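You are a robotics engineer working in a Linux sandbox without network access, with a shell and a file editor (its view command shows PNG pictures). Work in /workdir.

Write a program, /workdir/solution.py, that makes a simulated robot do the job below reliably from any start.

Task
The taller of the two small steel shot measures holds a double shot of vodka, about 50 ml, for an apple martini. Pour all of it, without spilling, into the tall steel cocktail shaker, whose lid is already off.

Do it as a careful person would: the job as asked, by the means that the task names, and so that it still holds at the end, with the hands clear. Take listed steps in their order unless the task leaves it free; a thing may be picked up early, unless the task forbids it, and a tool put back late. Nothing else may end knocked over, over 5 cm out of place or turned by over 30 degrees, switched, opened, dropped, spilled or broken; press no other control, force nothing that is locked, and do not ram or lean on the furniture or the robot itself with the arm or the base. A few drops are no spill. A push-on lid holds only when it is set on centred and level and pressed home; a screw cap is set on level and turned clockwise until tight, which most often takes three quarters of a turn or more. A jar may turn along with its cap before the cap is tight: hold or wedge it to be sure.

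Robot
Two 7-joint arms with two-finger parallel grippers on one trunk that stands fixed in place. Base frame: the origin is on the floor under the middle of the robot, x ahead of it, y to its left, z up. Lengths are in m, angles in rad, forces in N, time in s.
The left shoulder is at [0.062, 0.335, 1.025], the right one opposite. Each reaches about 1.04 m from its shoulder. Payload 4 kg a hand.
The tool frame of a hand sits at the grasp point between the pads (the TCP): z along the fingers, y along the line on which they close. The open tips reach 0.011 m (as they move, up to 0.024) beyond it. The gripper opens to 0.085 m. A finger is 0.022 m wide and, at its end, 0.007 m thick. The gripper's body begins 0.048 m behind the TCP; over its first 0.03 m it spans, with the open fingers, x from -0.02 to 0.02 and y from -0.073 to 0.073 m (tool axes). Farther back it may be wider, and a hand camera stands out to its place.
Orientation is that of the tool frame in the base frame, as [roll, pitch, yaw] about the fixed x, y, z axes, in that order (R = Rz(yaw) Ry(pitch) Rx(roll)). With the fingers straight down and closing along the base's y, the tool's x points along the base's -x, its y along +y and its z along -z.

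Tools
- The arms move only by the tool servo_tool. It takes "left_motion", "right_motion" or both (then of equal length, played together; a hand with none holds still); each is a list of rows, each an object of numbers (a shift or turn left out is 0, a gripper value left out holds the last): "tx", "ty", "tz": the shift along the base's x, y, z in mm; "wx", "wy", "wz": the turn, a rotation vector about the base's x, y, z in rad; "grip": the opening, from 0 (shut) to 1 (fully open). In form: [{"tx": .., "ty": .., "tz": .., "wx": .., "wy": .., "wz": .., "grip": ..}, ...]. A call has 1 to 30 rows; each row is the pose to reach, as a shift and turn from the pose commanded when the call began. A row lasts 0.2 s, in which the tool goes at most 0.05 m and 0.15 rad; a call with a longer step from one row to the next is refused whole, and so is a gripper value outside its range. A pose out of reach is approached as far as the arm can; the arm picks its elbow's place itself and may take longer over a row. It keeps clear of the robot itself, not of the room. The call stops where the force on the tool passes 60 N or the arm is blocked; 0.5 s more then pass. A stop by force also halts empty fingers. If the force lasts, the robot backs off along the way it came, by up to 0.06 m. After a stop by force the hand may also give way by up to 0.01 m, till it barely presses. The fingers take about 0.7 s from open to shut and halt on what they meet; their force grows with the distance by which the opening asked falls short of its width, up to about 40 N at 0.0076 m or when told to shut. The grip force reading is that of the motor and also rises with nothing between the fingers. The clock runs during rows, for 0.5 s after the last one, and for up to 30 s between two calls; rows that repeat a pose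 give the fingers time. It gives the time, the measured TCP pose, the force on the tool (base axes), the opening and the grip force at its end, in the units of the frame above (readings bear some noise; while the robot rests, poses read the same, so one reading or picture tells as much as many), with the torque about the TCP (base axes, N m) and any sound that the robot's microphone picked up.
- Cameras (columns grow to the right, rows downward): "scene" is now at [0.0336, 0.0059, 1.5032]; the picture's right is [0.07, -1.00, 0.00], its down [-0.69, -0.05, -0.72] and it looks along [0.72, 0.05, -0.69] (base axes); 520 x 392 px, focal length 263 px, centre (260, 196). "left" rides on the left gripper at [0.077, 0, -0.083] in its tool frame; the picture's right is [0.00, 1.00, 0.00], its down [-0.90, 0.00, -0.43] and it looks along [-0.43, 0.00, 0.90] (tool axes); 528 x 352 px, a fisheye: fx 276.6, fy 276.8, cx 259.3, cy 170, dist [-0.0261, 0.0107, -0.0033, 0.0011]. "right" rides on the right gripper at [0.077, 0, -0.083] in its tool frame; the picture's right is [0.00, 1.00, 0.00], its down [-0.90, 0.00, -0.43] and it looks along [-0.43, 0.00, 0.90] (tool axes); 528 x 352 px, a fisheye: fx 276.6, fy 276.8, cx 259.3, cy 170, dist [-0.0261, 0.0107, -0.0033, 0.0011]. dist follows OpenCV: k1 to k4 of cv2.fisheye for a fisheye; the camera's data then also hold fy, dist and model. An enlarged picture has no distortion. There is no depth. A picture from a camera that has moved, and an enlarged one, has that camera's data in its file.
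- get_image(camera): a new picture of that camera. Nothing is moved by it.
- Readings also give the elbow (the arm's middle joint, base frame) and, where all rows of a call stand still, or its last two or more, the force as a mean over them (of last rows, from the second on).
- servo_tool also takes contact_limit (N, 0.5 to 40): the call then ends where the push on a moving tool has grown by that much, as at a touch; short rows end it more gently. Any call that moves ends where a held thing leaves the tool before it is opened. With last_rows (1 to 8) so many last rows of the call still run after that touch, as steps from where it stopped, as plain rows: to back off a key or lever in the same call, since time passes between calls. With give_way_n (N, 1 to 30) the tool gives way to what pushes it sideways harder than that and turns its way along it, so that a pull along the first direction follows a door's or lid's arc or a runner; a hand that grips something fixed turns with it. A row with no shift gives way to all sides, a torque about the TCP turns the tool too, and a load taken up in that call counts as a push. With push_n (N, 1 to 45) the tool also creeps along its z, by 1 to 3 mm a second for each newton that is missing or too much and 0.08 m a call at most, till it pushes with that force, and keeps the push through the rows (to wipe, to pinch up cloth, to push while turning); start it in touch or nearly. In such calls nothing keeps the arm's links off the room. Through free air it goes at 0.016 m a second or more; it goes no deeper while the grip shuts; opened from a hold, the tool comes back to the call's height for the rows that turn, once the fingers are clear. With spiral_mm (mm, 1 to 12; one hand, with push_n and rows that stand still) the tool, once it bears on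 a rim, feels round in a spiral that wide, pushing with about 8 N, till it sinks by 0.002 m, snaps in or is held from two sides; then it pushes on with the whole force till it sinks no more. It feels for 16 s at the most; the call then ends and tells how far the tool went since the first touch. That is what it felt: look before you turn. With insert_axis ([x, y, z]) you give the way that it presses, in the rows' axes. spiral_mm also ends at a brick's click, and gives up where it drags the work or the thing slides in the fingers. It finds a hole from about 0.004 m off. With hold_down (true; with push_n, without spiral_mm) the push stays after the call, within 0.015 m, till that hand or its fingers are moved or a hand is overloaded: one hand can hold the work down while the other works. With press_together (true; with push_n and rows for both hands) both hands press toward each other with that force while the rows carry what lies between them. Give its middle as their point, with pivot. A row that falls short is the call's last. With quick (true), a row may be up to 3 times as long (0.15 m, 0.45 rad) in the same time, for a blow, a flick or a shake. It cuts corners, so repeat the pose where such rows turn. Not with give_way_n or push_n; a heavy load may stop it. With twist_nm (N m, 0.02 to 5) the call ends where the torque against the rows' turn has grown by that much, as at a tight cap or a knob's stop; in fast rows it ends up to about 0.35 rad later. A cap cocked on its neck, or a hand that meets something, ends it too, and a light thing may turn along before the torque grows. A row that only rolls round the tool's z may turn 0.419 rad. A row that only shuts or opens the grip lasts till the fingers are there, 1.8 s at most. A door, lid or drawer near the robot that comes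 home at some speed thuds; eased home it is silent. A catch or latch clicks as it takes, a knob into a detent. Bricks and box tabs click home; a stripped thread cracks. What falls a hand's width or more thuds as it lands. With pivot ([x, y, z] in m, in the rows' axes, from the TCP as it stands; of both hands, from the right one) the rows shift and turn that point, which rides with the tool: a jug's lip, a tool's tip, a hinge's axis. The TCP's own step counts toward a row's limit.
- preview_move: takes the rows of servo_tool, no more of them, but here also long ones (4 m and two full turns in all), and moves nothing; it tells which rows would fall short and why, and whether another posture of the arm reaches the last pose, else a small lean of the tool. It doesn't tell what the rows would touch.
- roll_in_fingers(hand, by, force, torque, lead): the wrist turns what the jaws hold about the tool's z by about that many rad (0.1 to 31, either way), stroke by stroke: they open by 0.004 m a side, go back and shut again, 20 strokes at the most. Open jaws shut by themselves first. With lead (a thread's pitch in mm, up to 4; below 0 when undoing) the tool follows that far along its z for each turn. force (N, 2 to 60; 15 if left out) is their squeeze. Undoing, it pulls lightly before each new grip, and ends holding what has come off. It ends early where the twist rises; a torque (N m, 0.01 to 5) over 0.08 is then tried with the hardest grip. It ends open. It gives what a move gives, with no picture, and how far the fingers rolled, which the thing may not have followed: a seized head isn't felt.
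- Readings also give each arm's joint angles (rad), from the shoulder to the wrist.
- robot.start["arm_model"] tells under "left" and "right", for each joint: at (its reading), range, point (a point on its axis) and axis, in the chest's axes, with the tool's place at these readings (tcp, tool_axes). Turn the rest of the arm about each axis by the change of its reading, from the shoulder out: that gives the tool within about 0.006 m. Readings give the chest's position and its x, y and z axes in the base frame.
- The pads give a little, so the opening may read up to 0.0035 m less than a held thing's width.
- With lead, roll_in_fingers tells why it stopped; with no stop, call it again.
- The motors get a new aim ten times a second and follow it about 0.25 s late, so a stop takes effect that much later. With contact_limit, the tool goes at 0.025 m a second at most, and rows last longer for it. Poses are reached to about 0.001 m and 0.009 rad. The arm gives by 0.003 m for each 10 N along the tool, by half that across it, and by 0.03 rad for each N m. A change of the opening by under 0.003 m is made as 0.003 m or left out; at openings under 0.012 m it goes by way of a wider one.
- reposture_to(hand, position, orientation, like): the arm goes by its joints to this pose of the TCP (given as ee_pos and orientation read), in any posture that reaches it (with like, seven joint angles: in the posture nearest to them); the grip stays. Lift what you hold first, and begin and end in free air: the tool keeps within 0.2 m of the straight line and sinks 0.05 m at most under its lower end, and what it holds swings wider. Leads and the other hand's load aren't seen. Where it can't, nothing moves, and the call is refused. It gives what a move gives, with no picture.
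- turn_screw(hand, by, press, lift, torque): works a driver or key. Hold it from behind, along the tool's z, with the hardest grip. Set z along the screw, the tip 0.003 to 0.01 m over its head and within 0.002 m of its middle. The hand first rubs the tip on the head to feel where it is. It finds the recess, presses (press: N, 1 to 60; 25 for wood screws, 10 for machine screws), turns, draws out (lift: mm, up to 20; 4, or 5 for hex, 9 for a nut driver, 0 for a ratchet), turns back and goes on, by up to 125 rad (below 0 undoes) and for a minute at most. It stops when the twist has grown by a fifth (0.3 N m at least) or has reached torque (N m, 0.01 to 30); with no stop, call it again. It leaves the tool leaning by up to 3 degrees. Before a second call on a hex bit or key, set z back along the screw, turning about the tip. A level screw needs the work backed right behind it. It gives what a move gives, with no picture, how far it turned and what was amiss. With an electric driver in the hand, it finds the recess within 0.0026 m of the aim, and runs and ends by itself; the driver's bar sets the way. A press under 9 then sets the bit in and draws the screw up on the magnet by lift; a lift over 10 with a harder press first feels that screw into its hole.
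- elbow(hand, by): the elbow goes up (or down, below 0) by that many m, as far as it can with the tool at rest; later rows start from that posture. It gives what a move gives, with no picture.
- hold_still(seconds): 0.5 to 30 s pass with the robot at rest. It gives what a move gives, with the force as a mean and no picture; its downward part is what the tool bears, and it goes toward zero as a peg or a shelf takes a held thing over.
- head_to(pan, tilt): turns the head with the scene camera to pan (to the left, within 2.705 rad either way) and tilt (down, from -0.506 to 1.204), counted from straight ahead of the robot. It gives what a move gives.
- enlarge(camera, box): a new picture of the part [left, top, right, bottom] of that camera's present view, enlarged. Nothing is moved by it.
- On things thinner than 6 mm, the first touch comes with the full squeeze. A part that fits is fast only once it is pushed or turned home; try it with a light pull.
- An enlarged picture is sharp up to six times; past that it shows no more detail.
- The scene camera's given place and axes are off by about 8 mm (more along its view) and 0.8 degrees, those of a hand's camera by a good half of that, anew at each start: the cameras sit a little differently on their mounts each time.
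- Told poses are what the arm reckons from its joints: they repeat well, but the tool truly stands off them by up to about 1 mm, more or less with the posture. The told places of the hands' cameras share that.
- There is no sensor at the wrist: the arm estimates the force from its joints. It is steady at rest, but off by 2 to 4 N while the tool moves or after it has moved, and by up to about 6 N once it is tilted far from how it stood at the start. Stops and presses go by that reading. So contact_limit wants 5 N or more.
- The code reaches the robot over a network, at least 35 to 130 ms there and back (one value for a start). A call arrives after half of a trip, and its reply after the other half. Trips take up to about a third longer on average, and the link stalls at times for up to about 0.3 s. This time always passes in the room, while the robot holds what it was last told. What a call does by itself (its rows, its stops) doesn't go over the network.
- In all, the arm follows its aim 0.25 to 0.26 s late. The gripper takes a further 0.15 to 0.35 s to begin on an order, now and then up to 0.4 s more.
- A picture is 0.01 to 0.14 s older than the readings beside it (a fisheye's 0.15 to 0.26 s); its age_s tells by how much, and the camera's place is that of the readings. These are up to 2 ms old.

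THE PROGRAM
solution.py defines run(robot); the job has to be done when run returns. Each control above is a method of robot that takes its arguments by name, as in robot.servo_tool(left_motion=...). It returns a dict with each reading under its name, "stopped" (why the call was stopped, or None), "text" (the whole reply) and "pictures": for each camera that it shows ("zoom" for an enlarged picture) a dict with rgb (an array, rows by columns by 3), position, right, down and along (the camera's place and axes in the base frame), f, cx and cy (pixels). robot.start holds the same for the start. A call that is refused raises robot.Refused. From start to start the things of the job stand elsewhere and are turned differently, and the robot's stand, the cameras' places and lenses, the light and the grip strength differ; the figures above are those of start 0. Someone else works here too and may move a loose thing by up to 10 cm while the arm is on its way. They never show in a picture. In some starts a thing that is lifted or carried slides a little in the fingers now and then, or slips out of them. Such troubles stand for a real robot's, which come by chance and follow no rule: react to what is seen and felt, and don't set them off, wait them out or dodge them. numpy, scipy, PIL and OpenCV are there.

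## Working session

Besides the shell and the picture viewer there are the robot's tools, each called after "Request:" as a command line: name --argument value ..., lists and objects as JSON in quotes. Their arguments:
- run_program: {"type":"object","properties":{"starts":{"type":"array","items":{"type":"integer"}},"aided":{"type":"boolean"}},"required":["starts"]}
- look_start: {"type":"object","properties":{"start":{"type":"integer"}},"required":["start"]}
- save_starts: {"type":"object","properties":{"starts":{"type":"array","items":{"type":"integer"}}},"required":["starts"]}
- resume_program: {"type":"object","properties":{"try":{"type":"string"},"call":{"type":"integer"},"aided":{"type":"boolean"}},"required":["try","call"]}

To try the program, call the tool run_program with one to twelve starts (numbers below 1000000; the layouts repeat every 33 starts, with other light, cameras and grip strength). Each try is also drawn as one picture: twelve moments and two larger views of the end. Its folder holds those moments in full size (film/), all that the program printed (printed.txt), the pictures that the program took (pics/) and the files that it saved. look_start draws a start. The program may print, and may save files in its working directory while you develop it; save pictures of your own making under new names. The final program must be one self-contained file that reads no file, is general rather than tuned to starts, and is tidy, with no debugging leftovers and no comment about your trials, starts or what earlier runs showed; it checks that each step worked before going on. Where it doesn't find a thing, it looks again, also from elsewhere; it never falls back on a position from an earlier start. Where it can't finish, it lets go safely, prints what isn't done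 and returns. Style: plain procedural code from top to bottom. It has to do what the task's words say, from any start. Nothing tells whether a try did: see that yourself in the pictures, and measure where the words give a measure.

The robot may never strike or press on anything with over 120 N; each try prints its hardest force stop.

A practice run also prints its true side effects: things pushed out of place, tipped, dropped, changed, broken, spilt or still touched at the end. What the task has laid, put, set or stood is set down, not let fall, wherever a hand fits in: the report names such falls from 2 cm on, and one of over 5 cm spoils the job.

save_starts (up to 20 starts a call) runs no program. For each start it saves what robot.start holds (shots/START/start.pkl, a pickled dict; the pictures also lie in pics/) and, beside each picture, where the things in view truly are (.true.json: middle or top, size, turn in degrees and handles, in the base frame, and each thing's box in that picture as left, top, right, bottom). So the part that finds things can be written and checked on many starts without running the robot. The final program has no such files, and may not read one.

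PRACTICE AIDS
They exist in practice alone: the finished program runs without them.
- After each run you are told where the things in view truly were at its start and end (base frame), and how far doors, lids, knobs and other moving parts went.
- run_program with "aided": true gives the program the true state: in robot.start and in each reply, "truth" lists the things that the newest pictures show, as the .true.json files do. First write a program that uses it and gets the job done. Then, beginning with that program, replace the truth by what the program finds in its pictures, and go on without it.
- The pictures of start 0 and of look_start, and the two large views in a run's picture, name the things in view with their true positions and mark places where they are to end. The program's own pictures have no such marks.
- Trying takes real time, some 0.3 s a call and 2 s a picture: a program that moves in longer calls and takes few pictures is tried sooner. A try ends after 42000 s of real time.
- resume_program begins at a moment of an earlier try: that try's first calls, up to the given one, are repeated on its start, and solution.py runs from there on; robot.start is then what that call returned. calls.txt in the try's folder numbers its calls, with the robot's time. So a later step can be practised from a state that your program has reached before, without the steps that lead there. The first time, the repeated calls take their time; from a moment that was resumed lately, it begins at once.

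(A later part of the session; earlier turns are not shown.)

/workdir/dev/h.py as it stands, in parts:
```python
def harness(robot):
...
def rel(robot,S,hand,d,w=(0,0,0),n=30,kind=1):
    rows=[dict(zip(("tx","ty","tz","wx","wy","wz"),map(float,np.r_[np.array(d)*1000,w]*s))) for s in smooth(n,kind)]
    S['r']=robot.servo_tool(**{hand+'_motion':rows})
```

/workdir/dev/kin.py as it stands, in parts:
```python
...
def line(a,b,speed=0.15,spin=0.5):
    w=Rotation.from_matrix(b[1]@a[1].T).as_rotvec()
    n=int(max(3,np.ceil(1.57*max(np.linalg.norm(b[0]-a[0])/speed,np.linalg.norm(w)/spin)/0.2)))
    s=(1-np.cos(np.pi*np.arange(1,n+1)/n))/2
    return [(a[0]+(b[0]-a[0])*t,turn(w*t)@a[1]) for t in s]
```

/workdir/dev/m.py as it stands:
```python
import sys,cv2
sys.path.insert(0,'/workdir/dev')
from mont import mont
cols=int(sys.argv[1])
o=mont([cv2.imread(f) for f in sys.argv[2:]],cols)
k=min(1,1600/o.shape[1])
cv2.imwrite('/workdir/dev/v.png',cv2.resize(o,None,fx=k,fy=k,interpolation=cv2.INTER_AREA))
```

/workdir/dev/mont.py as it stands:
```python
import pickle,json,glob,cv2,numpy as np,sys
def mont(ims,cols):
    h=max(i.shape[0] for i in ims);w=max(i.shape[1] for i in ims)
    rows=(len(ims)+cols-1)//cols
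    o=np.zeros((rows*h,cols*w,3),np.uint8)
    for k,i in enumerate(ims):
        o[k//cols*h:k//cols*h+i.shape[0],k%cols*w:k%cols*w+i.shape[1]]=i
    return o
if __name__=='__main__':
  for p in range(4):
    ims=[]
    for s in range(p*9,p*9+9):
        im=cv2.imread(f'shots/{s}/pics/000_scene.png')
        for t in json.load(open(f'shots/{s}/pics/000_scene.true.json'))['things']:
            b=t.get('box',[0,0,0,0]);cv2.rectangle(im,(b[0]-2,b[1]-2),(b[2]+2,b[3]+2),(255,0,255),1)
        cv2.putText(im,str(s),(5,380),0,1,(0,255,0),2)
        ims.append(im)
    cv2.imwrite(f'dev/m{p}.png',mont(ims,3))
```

Request:
resume_program --try "runs/005_start0" --call 26 --aided true

```text
start 0: the program ran to its end; ended at 100 s after 17 calls; force stops 0; side effects: double measure is still touched; something was spilt; picture: runs/007_start0/film.png
truly, at the start (base frame, m): double shot measure middle [0.608, 0.225, 0.958], turned -130.0 degrees; cocktail shaker middle [0.79, -0.087, 0.988], turned -127.0 degrees
truly, at the end (base frame, m): double shot measure middle [0.66, 0.125, 1.119], turned -129.0 degrees; cocktail shaker middle [0.79, -0.087, 0.988], turned -127.0 degrees; bar spoon middle [0.849, 0.198, 0.932], turned -50.0 degrees; measuring teaspoon middle [0.646, 0.343, 0.923], turned -36.0 degrees; measuring tablespoon middle [0.711, 0.395, 0.925], turned -41.0 degrees; single shot measure middle [0.785, 0.467, 0.933], turned -55.0 degrees; measuring jug middle [0.564, 0.525, 0.974], turned -33.0 degrees; shaker lid middle [1.068, 0.205, 0.948], turned -45.0 degrees
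m 50.4 None [0.6081, 0.2252, 0.9776] [3.126, -1.307, -0.583] [-2.1, 4.8, 1.7] 0.0364 38.8 [] [([0.609, 0.225, 0.979], 0)]
m 57.1 None [0.608, 0.225, 1.1174] [3.124, -1.307, -0.583] [-1.8, 4.7, 1.4] 0.0364 39.0 [] [([0.61, 0.226, 1.12], 0)]
m 63.7 None [0.6374, 0.1855, 1.1172] [3.121, -1.307, -0.581] [-3.5, 5.6, 0.7] 0.0364 39.4 [] [([0.639, 0.186, 1.119], 0)]
m 70.4 None [0.7077, 0.0746, 1.1165] [3.124, -1.307, -0.583] [-3.1, 6.1, 1.8] 0.0364 39.2 [] [([0.709, 0.075, 1.118], 0)]
m 77.1 None [0.6077, 0.225, 1.1173] [3.123, -1.307, -0.581] [-2.0, 4.8, 1.1] 0.0364 39.1 [] [([0.61, 0.226, 1.119], 0)]
m 83.7 None [0.7573, -0.0251, 1.1173] [3.128, -1.307, -0.58] [-1.8, 5.9, 1.7] 0.0364 39.2 [] [([0.759, -0.025, 1.119], 0)]
m 90.4 None [0.6578, 0.1251, 1.1174] [3.124, -1.307, -0.576] [-1.9, 4.2, 2.0] 0.0364 39.6 [] [([0.659, 0.125, 1.119], 0)]
m 97.1 None [0.6578, 0.1248, 1.1168] [3.126, -1.119, -0.579] [-1.6, 4.1, 0.7] 0.0364 38.9 [] [([0.66, 0.125, 1.119], 11)]
```

```bash
cd /workdir && python3 dev/m.py 4 runs/007_start0/pics/*zoom.png
```

```text
(no output)
```

View /workdir/dev/v.png

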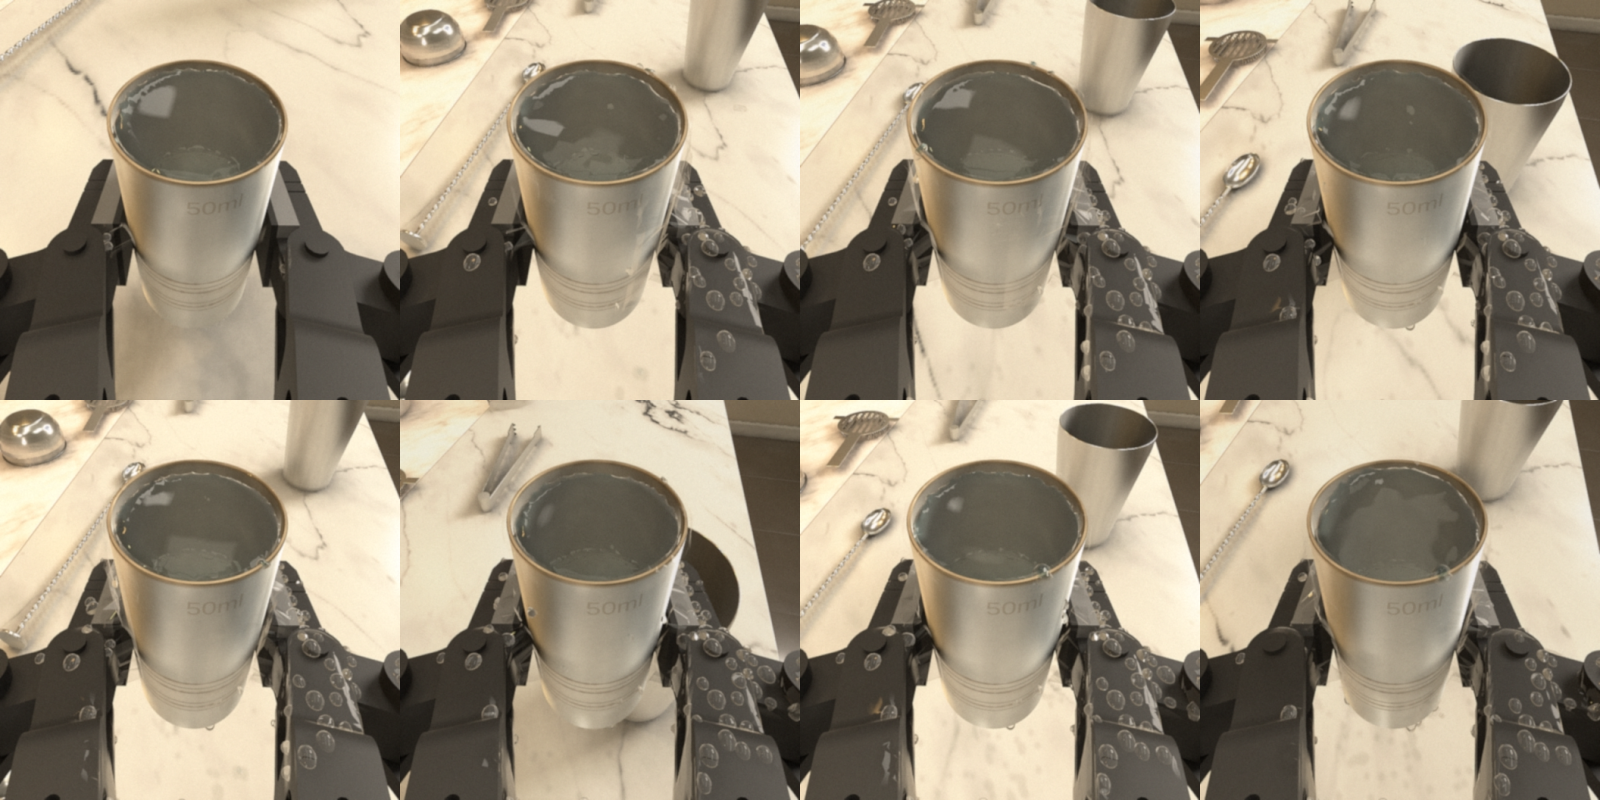

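```bash
cd /workdir && cat > dev/exp4.py <<'E'
def run(robot):
    S,log,posture,play,go,grip,zoom,cup=harness(robot)
    hand='left'
    def mouth(): robot.enlarge(camera=hand,box=[182,108,342,268])
    mouth()
    for d,n in (([0,0,.02],4),([0,0,.14],8),([.1,-.15,0],8)):
        rel(robot,S,hand,d,n=n);log('m',hand);print(S['r']['left_joint angles']);mouth()
        robot.hold_still(seconds=1);mouth()
        robot.hold_still(seconds=4);mouth();
    cup(hand)
E
cat dev/kin.py dev/h.py dev/exp4.py > solution.py
```

```text
(no output)
```

Request:
resume_program --try "runs/005_start0" --call 26 --aided true

```text
start 0: the program ran to its end; ended at 69 s after 20 calls; force stops 0; side effects: double measure is still touched; picture: runs/008_start0/film.png
truly, at the start (base frame, m): double shot measure middle [0.608, 0.225, 0.958], turned -130.0 degrees; cocktail shaker middle [0.79, -0.087, 0.988], turned -127.0 degrees
truly, at the end (base frame, m): double shot measure middle [0.709, 0.076, 1.119], turned -129.0 degrees; cocktail shaker middle [0.79, -0.087, 0.988], turned -127.0 degrees; bar spoon middle [0.849, 0.198, 0.932], turned -50.0 degrees; measuring teaspoon middle [0.646, 0.343, 0.923], turned -36.0 degrees; measuring tablespoon middle [0.711, 0.395, 0.925], turned -41.0 degrees; shaker lid middle [1.068, 0.205, 0.948], turned -45.0 degrees; single shot measure middle [0.785, 0.467, 0.933], turned -55.0 degrees
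m 45.3 None [0.6079, 0.2251, 0.977] [3.124, -1.307, -0.581] [-1.0, 6.0, 1.3] 0.0364 38.8 [] [([0.609, 0.225, 0.978], 0)]
[-0.148, 0.625, 0.086, 2.321, 0.869, -1.213, -0.194]
m 53.9 None [0.6079, 0.2248, 1.1181] [3.126, -1.307, -0.585] [-1.5, 4.8, 1.3] 0.0364 38.9 [] [([0.61, 0.226, 1.12], 0)]
[-0.182, 0.237, 0.037, 2.176, 1.141, -0.89, -0.686]
m 62.5 None [0.7074, 0.0747, 1.1171] [3.124, -1.307, -0.578] [-2.2, 6.4, 1.2] 0.0364 39.0 [] [([0.709, 0.075, 1.119], 0)]
[0.192, 0.429, -0.028, 1.869, 0.723, -0.562, -0.531]
```

```bash
cd /workdir && python3 dev/m.py 4 $(ls -d runs/* | tail -1)/pics/*zoom.png
```

```text
(no output)
```

View /workdir/dev/v.png

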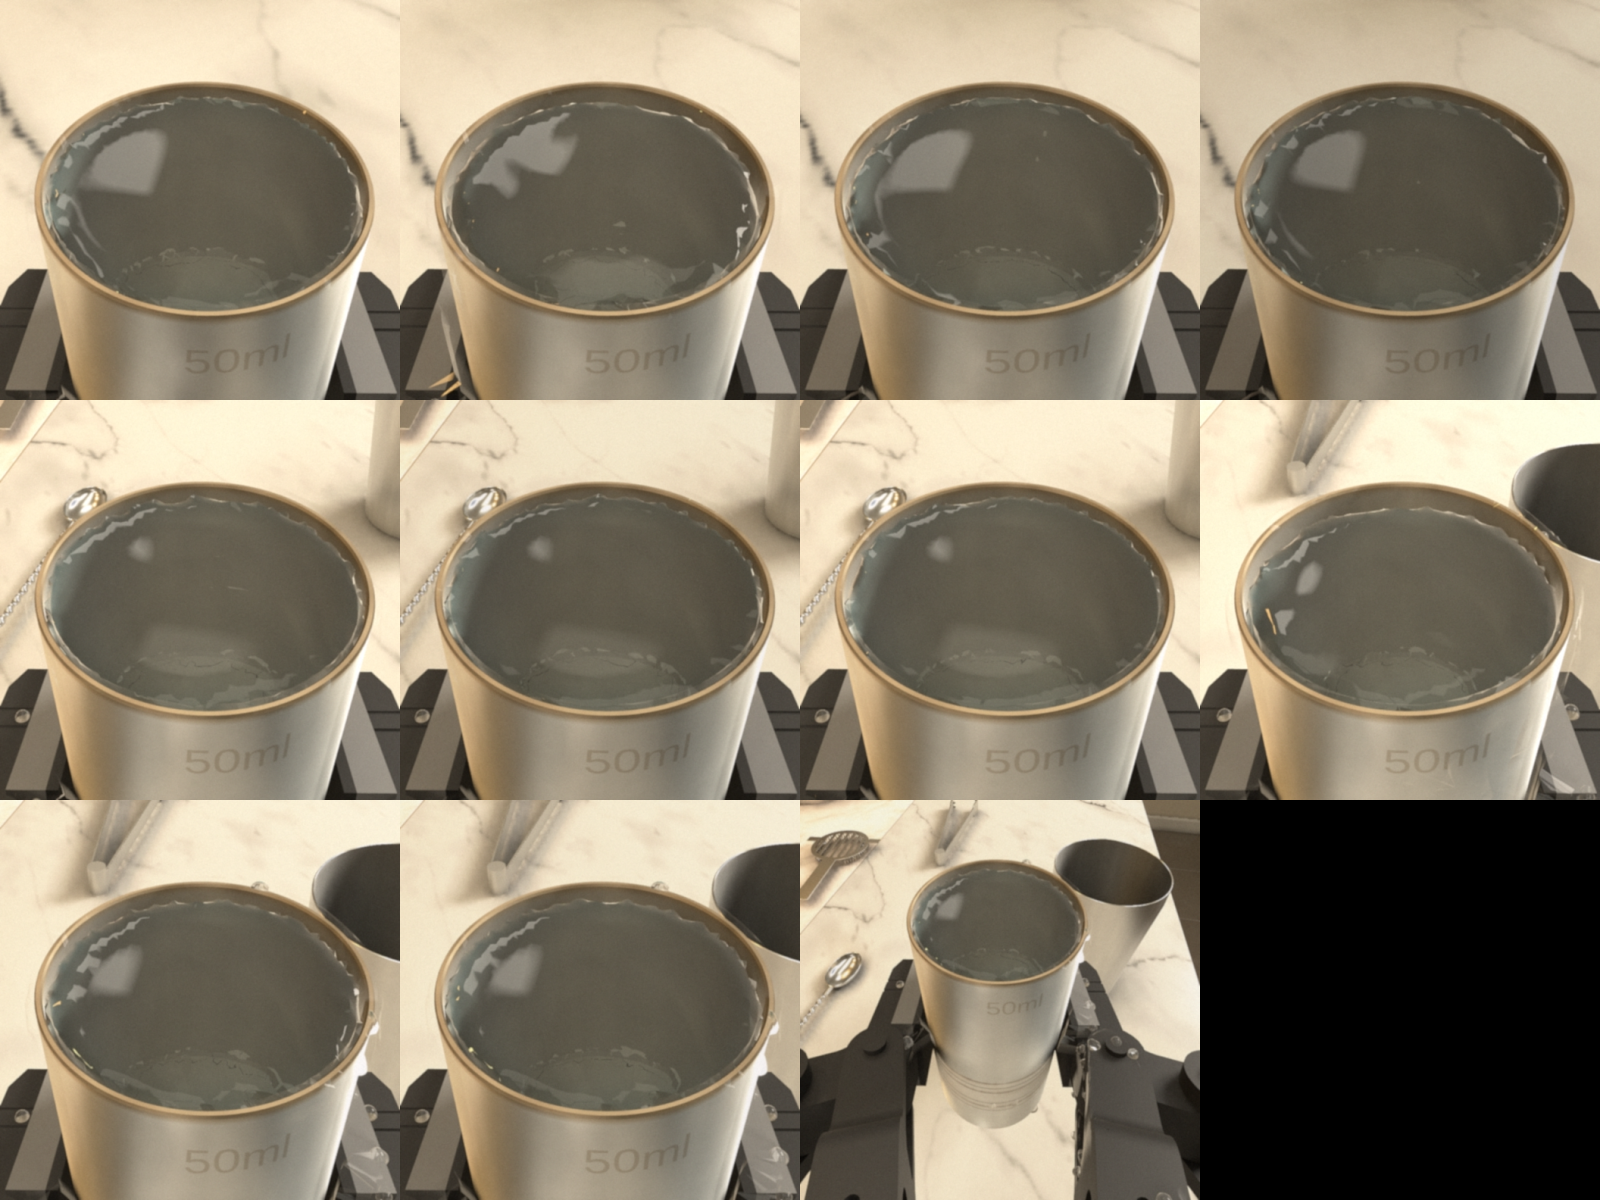

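```bash
cd /workdir && cat > dev/exp4.py <<'E'
def run(robot):
    S,log,posture,play,go,grip,zoom,cup=harness(robot)
    hand='left'
    def rows(ds,**kw):
        S['r']=robot.servo_tool(left_motion=[dict(tx=float(d[0]),ty=float(d[1]),tz=float(d[2])) for d in ds],**kw);log('m',hand);cup(hand)
    rows([[0,0,0]]*30)
    rows([[0,0,40*k] for k in range(1,5)],contact_limit=30)
    rows([[25*k,-37*k,0] for k in range(1,5)],contact_limit=30)
    rows([[-25*k,37*k,0] for k in range(1,5)],contact_limit=30)
    rows([[0,0,0]]*30)
    rows([[3.3*k,-5*k,0] for k in range(1,31)])
    rows([[-6.6*k,10*k,0] for k in range(1,16)])
    rows([[0,0,-4*k] for k in range(1,31)])
E
cat dev/kin.py dev/h.py dev/exp4.py > solution.py
```

```text
(no output)
```

Request:
resume_program --try "runs/005_start0" --call 26 --aided true

```text
start 0: the program ran to its end; ended at 97 s after 16 calls; force stops 0; side effects: double measure is still touched; picture: runs/009_start0/film.png
truly, at the start (base frame, m): double shot measure middle [0.608, 0.225, 0.958], turned -130.0 degrees; cocktail shaker middle [0.79, -0.087, 0.988], turned -127.0 degrees
truly, at the end (base frame, m): double shot measure middle [0.609, 0.226, 0.999], turned -130.0 degrees; cocktail shaker middle [0.79, -0.087, 0.988], turned -127.0 degrees; measuring teaspoon middle [0.646, 0.343, 0.923], turned -36.0 degrees; measuring tablespoon middle [0.711, 0.395, 0.925], turned -41.0 degrees; bar spoon middle [0.849, 0.198, 0.932], turned -50.0 degrees; measuring jug middle [0.564, 0.525, 0.974], turned -33.0 degrees; single shot measure middle [0.785, 0.467, 0.933], turned -55.0 degrees
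m 50.4 None [0.6074, 0.2252, 0.957] [3.126, -1.307, -0.583] [-1.8, 5.5, 2.6] 0.0364 38.8 [] [([0.609, 0.226, 0.958], 0)]
m 57.5 None [0.6078, 0.2255, 1.1179] [3.126, -1.307, -0.585] [-2.7, 5.7, 0.7] 0.0364 39.2 [] [([0.61, 0.227, 1.12], 0)]
m 65.3 None [0.7074, 0.0764, 1.117] [3.124, -1.307, -0.583] [-2.0, 5.2, 1.5] 0.0364 38.8 [] [([0.709, 0.077, 1.119], 0)]
m 73.1 None [0.6075, 0.2253, 1.1176] [3.122, -1.307, -0.582] [-1.9, 5.1, 1.6] 0.0364 38.8 [] [([0.609, 0.226, 1.12], 0)]
m 79.8 None [0.6077, 0.2251, 1.1175] [3.121, -1.307, -0.579] [-1.7, 4.9, 1.6] 0.0364 38.7 [] [([0.609, 0.226, 1.12], 0)]
m 86.4 None [0.7068, 0.0752, 1.1172] [3.124, -1.308, -0.583] [-2.0, 4.8, 1.7] 0.0364 38.7 [] [([0.708, 0.075, 1.119], 0)]
m 90.1 None [0.6075, 0.2252, 1.1167] [3.122, -1.307, -0.581] [-2.3, 4.6, 1.8] 0.0364 39.0 [] [([0.609, 0.226, 1.119], 0)]
m 96.8 None [0.6075, 0.225, 0.9971] [3.12, -1.307, -0.579] [-1.2, 5.9, 2.1] 0.0364 38.6 [] [([0.609, 0.226, 0.999], 0)]
```

```bash
cd /workdir; python3 dev/m.py 4 $(ls -d runs/* | tail -1)/pics/*zoom.png
```

```text
(no output)
```

View /workdir/dev/v.png

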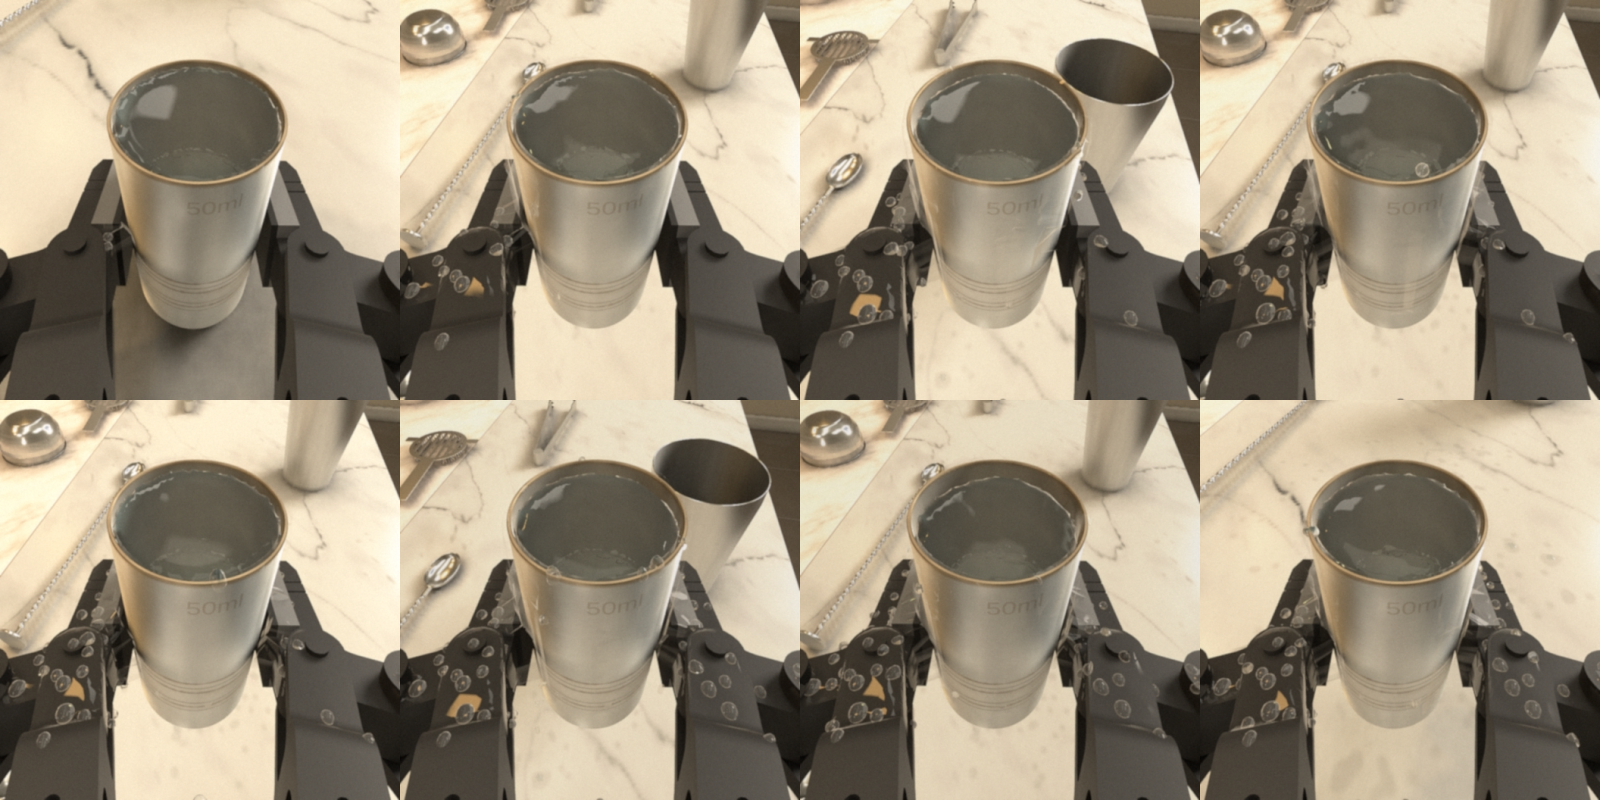

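```bash
cd /workdir && cat > dev/ov.py <<'E'
import sys,json,itertools
sys.path.insert(0,'dev')
from kin import *
from mont import mont
def boxes(w):
    h=w/2
    B=[((-.011,.011),(h,h+.014),(-.02,.022)),((-.02,.02),(h,h+.026),(-.04,-.012)),((-.02,.02),(0,.066),(-.085,-.048))]
    B+=[(x,(-y[1],-y[0]),z) for x,y,z in B]
    B+=[((-.04,.04),(-.04,.04),(-.135,-.078)),((.062,.102),(-.016,.016),(-.115,-.077)),((-.068,-.04),(-.018,.018),(-.138,-.10)),((.04,.075),(-.048,.048),(-.175,-.135)),((-.046,.046),(-.046,.046),(-.22,-.135))]
    return B
V=[('004_start0/pics/021_zoom',[0.6074,0.225,0.9569],[3.126,-1.307,-0.583]),
('004_start0/pics/031_zoom',[0.8175,-0.0602,1.1125],[-2.196,-1.138,-1.705]),
('004_start0/pics/043_zoom',[0.826,-0.0522,1.1301],[-1.642,-0.257,-2.105]),
('004_start0/pics/051_zoom',[0.8134,-0.064,1.1502],[-1.417,0.501,-2.064])]
import glob
z=sorted(glob.glob('runs/006_start0/pics/*zoom.png'))
V+=[(z[4][5:-4],[0.7071,0.075,1.1167],[3.134,-1.309,-0.594]),(z[6][5:-4],[0.707,0.0747,1.1166],[-3.142,-0.959,-0.602])]
ims=[]
for f,p,e in V:
    c=json.load(open('runs/'+f+'.json'));im=cv2.resize(cv2.imread('runs/'+f+'.png'),None,fx=1.5,fy=1.5)
    R=Rotation.from_euler('xyz',e).as_matrix()
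    def pr(x):
        d=R@x+p-np.array(c['position']);z=d@c['along']
        return (int(1.5*(c['cx']+c['f']*((d@c['right'])/z+float(sys.argv[1])))),int(1.5*(c['cy']+c['f']*((d@c['down'])/z+float(sys.argv[2])))))
    for k,b in enumerate(boxes(.037)):
        for i,j in itertools.combinations(itertools.product((0,1),repeat=3),2):
            if sum(np.array(i)!=j)==1:
                cv2.line(im,pr(np.array([b[a][i[a]] for a in range(3)])),pr(np.array([b[a][j[a]] for a in range(3)])),[(0,255,0),(0,0,255),(255,128,0),(0,255,255)][k%4],1)
    a=np.array([np.cos(.262),0,-np.sin(.262)]);b=np.array([np.sin(.262),0,np.cos(.262)])
    for t in np.linspace(0,6.28,30): cv2.circle(im,pr(a*.039+.0185*(b*np.cos(t)+np.array([0,1,0])*np.sin(t))),1,(255,0,255),-1)
    ims.append(im)
cv2.imwrite('dev/v.png',mont(ims,2))
E
python3 dev/ov.py 0 0
```

```text
(no output)
```

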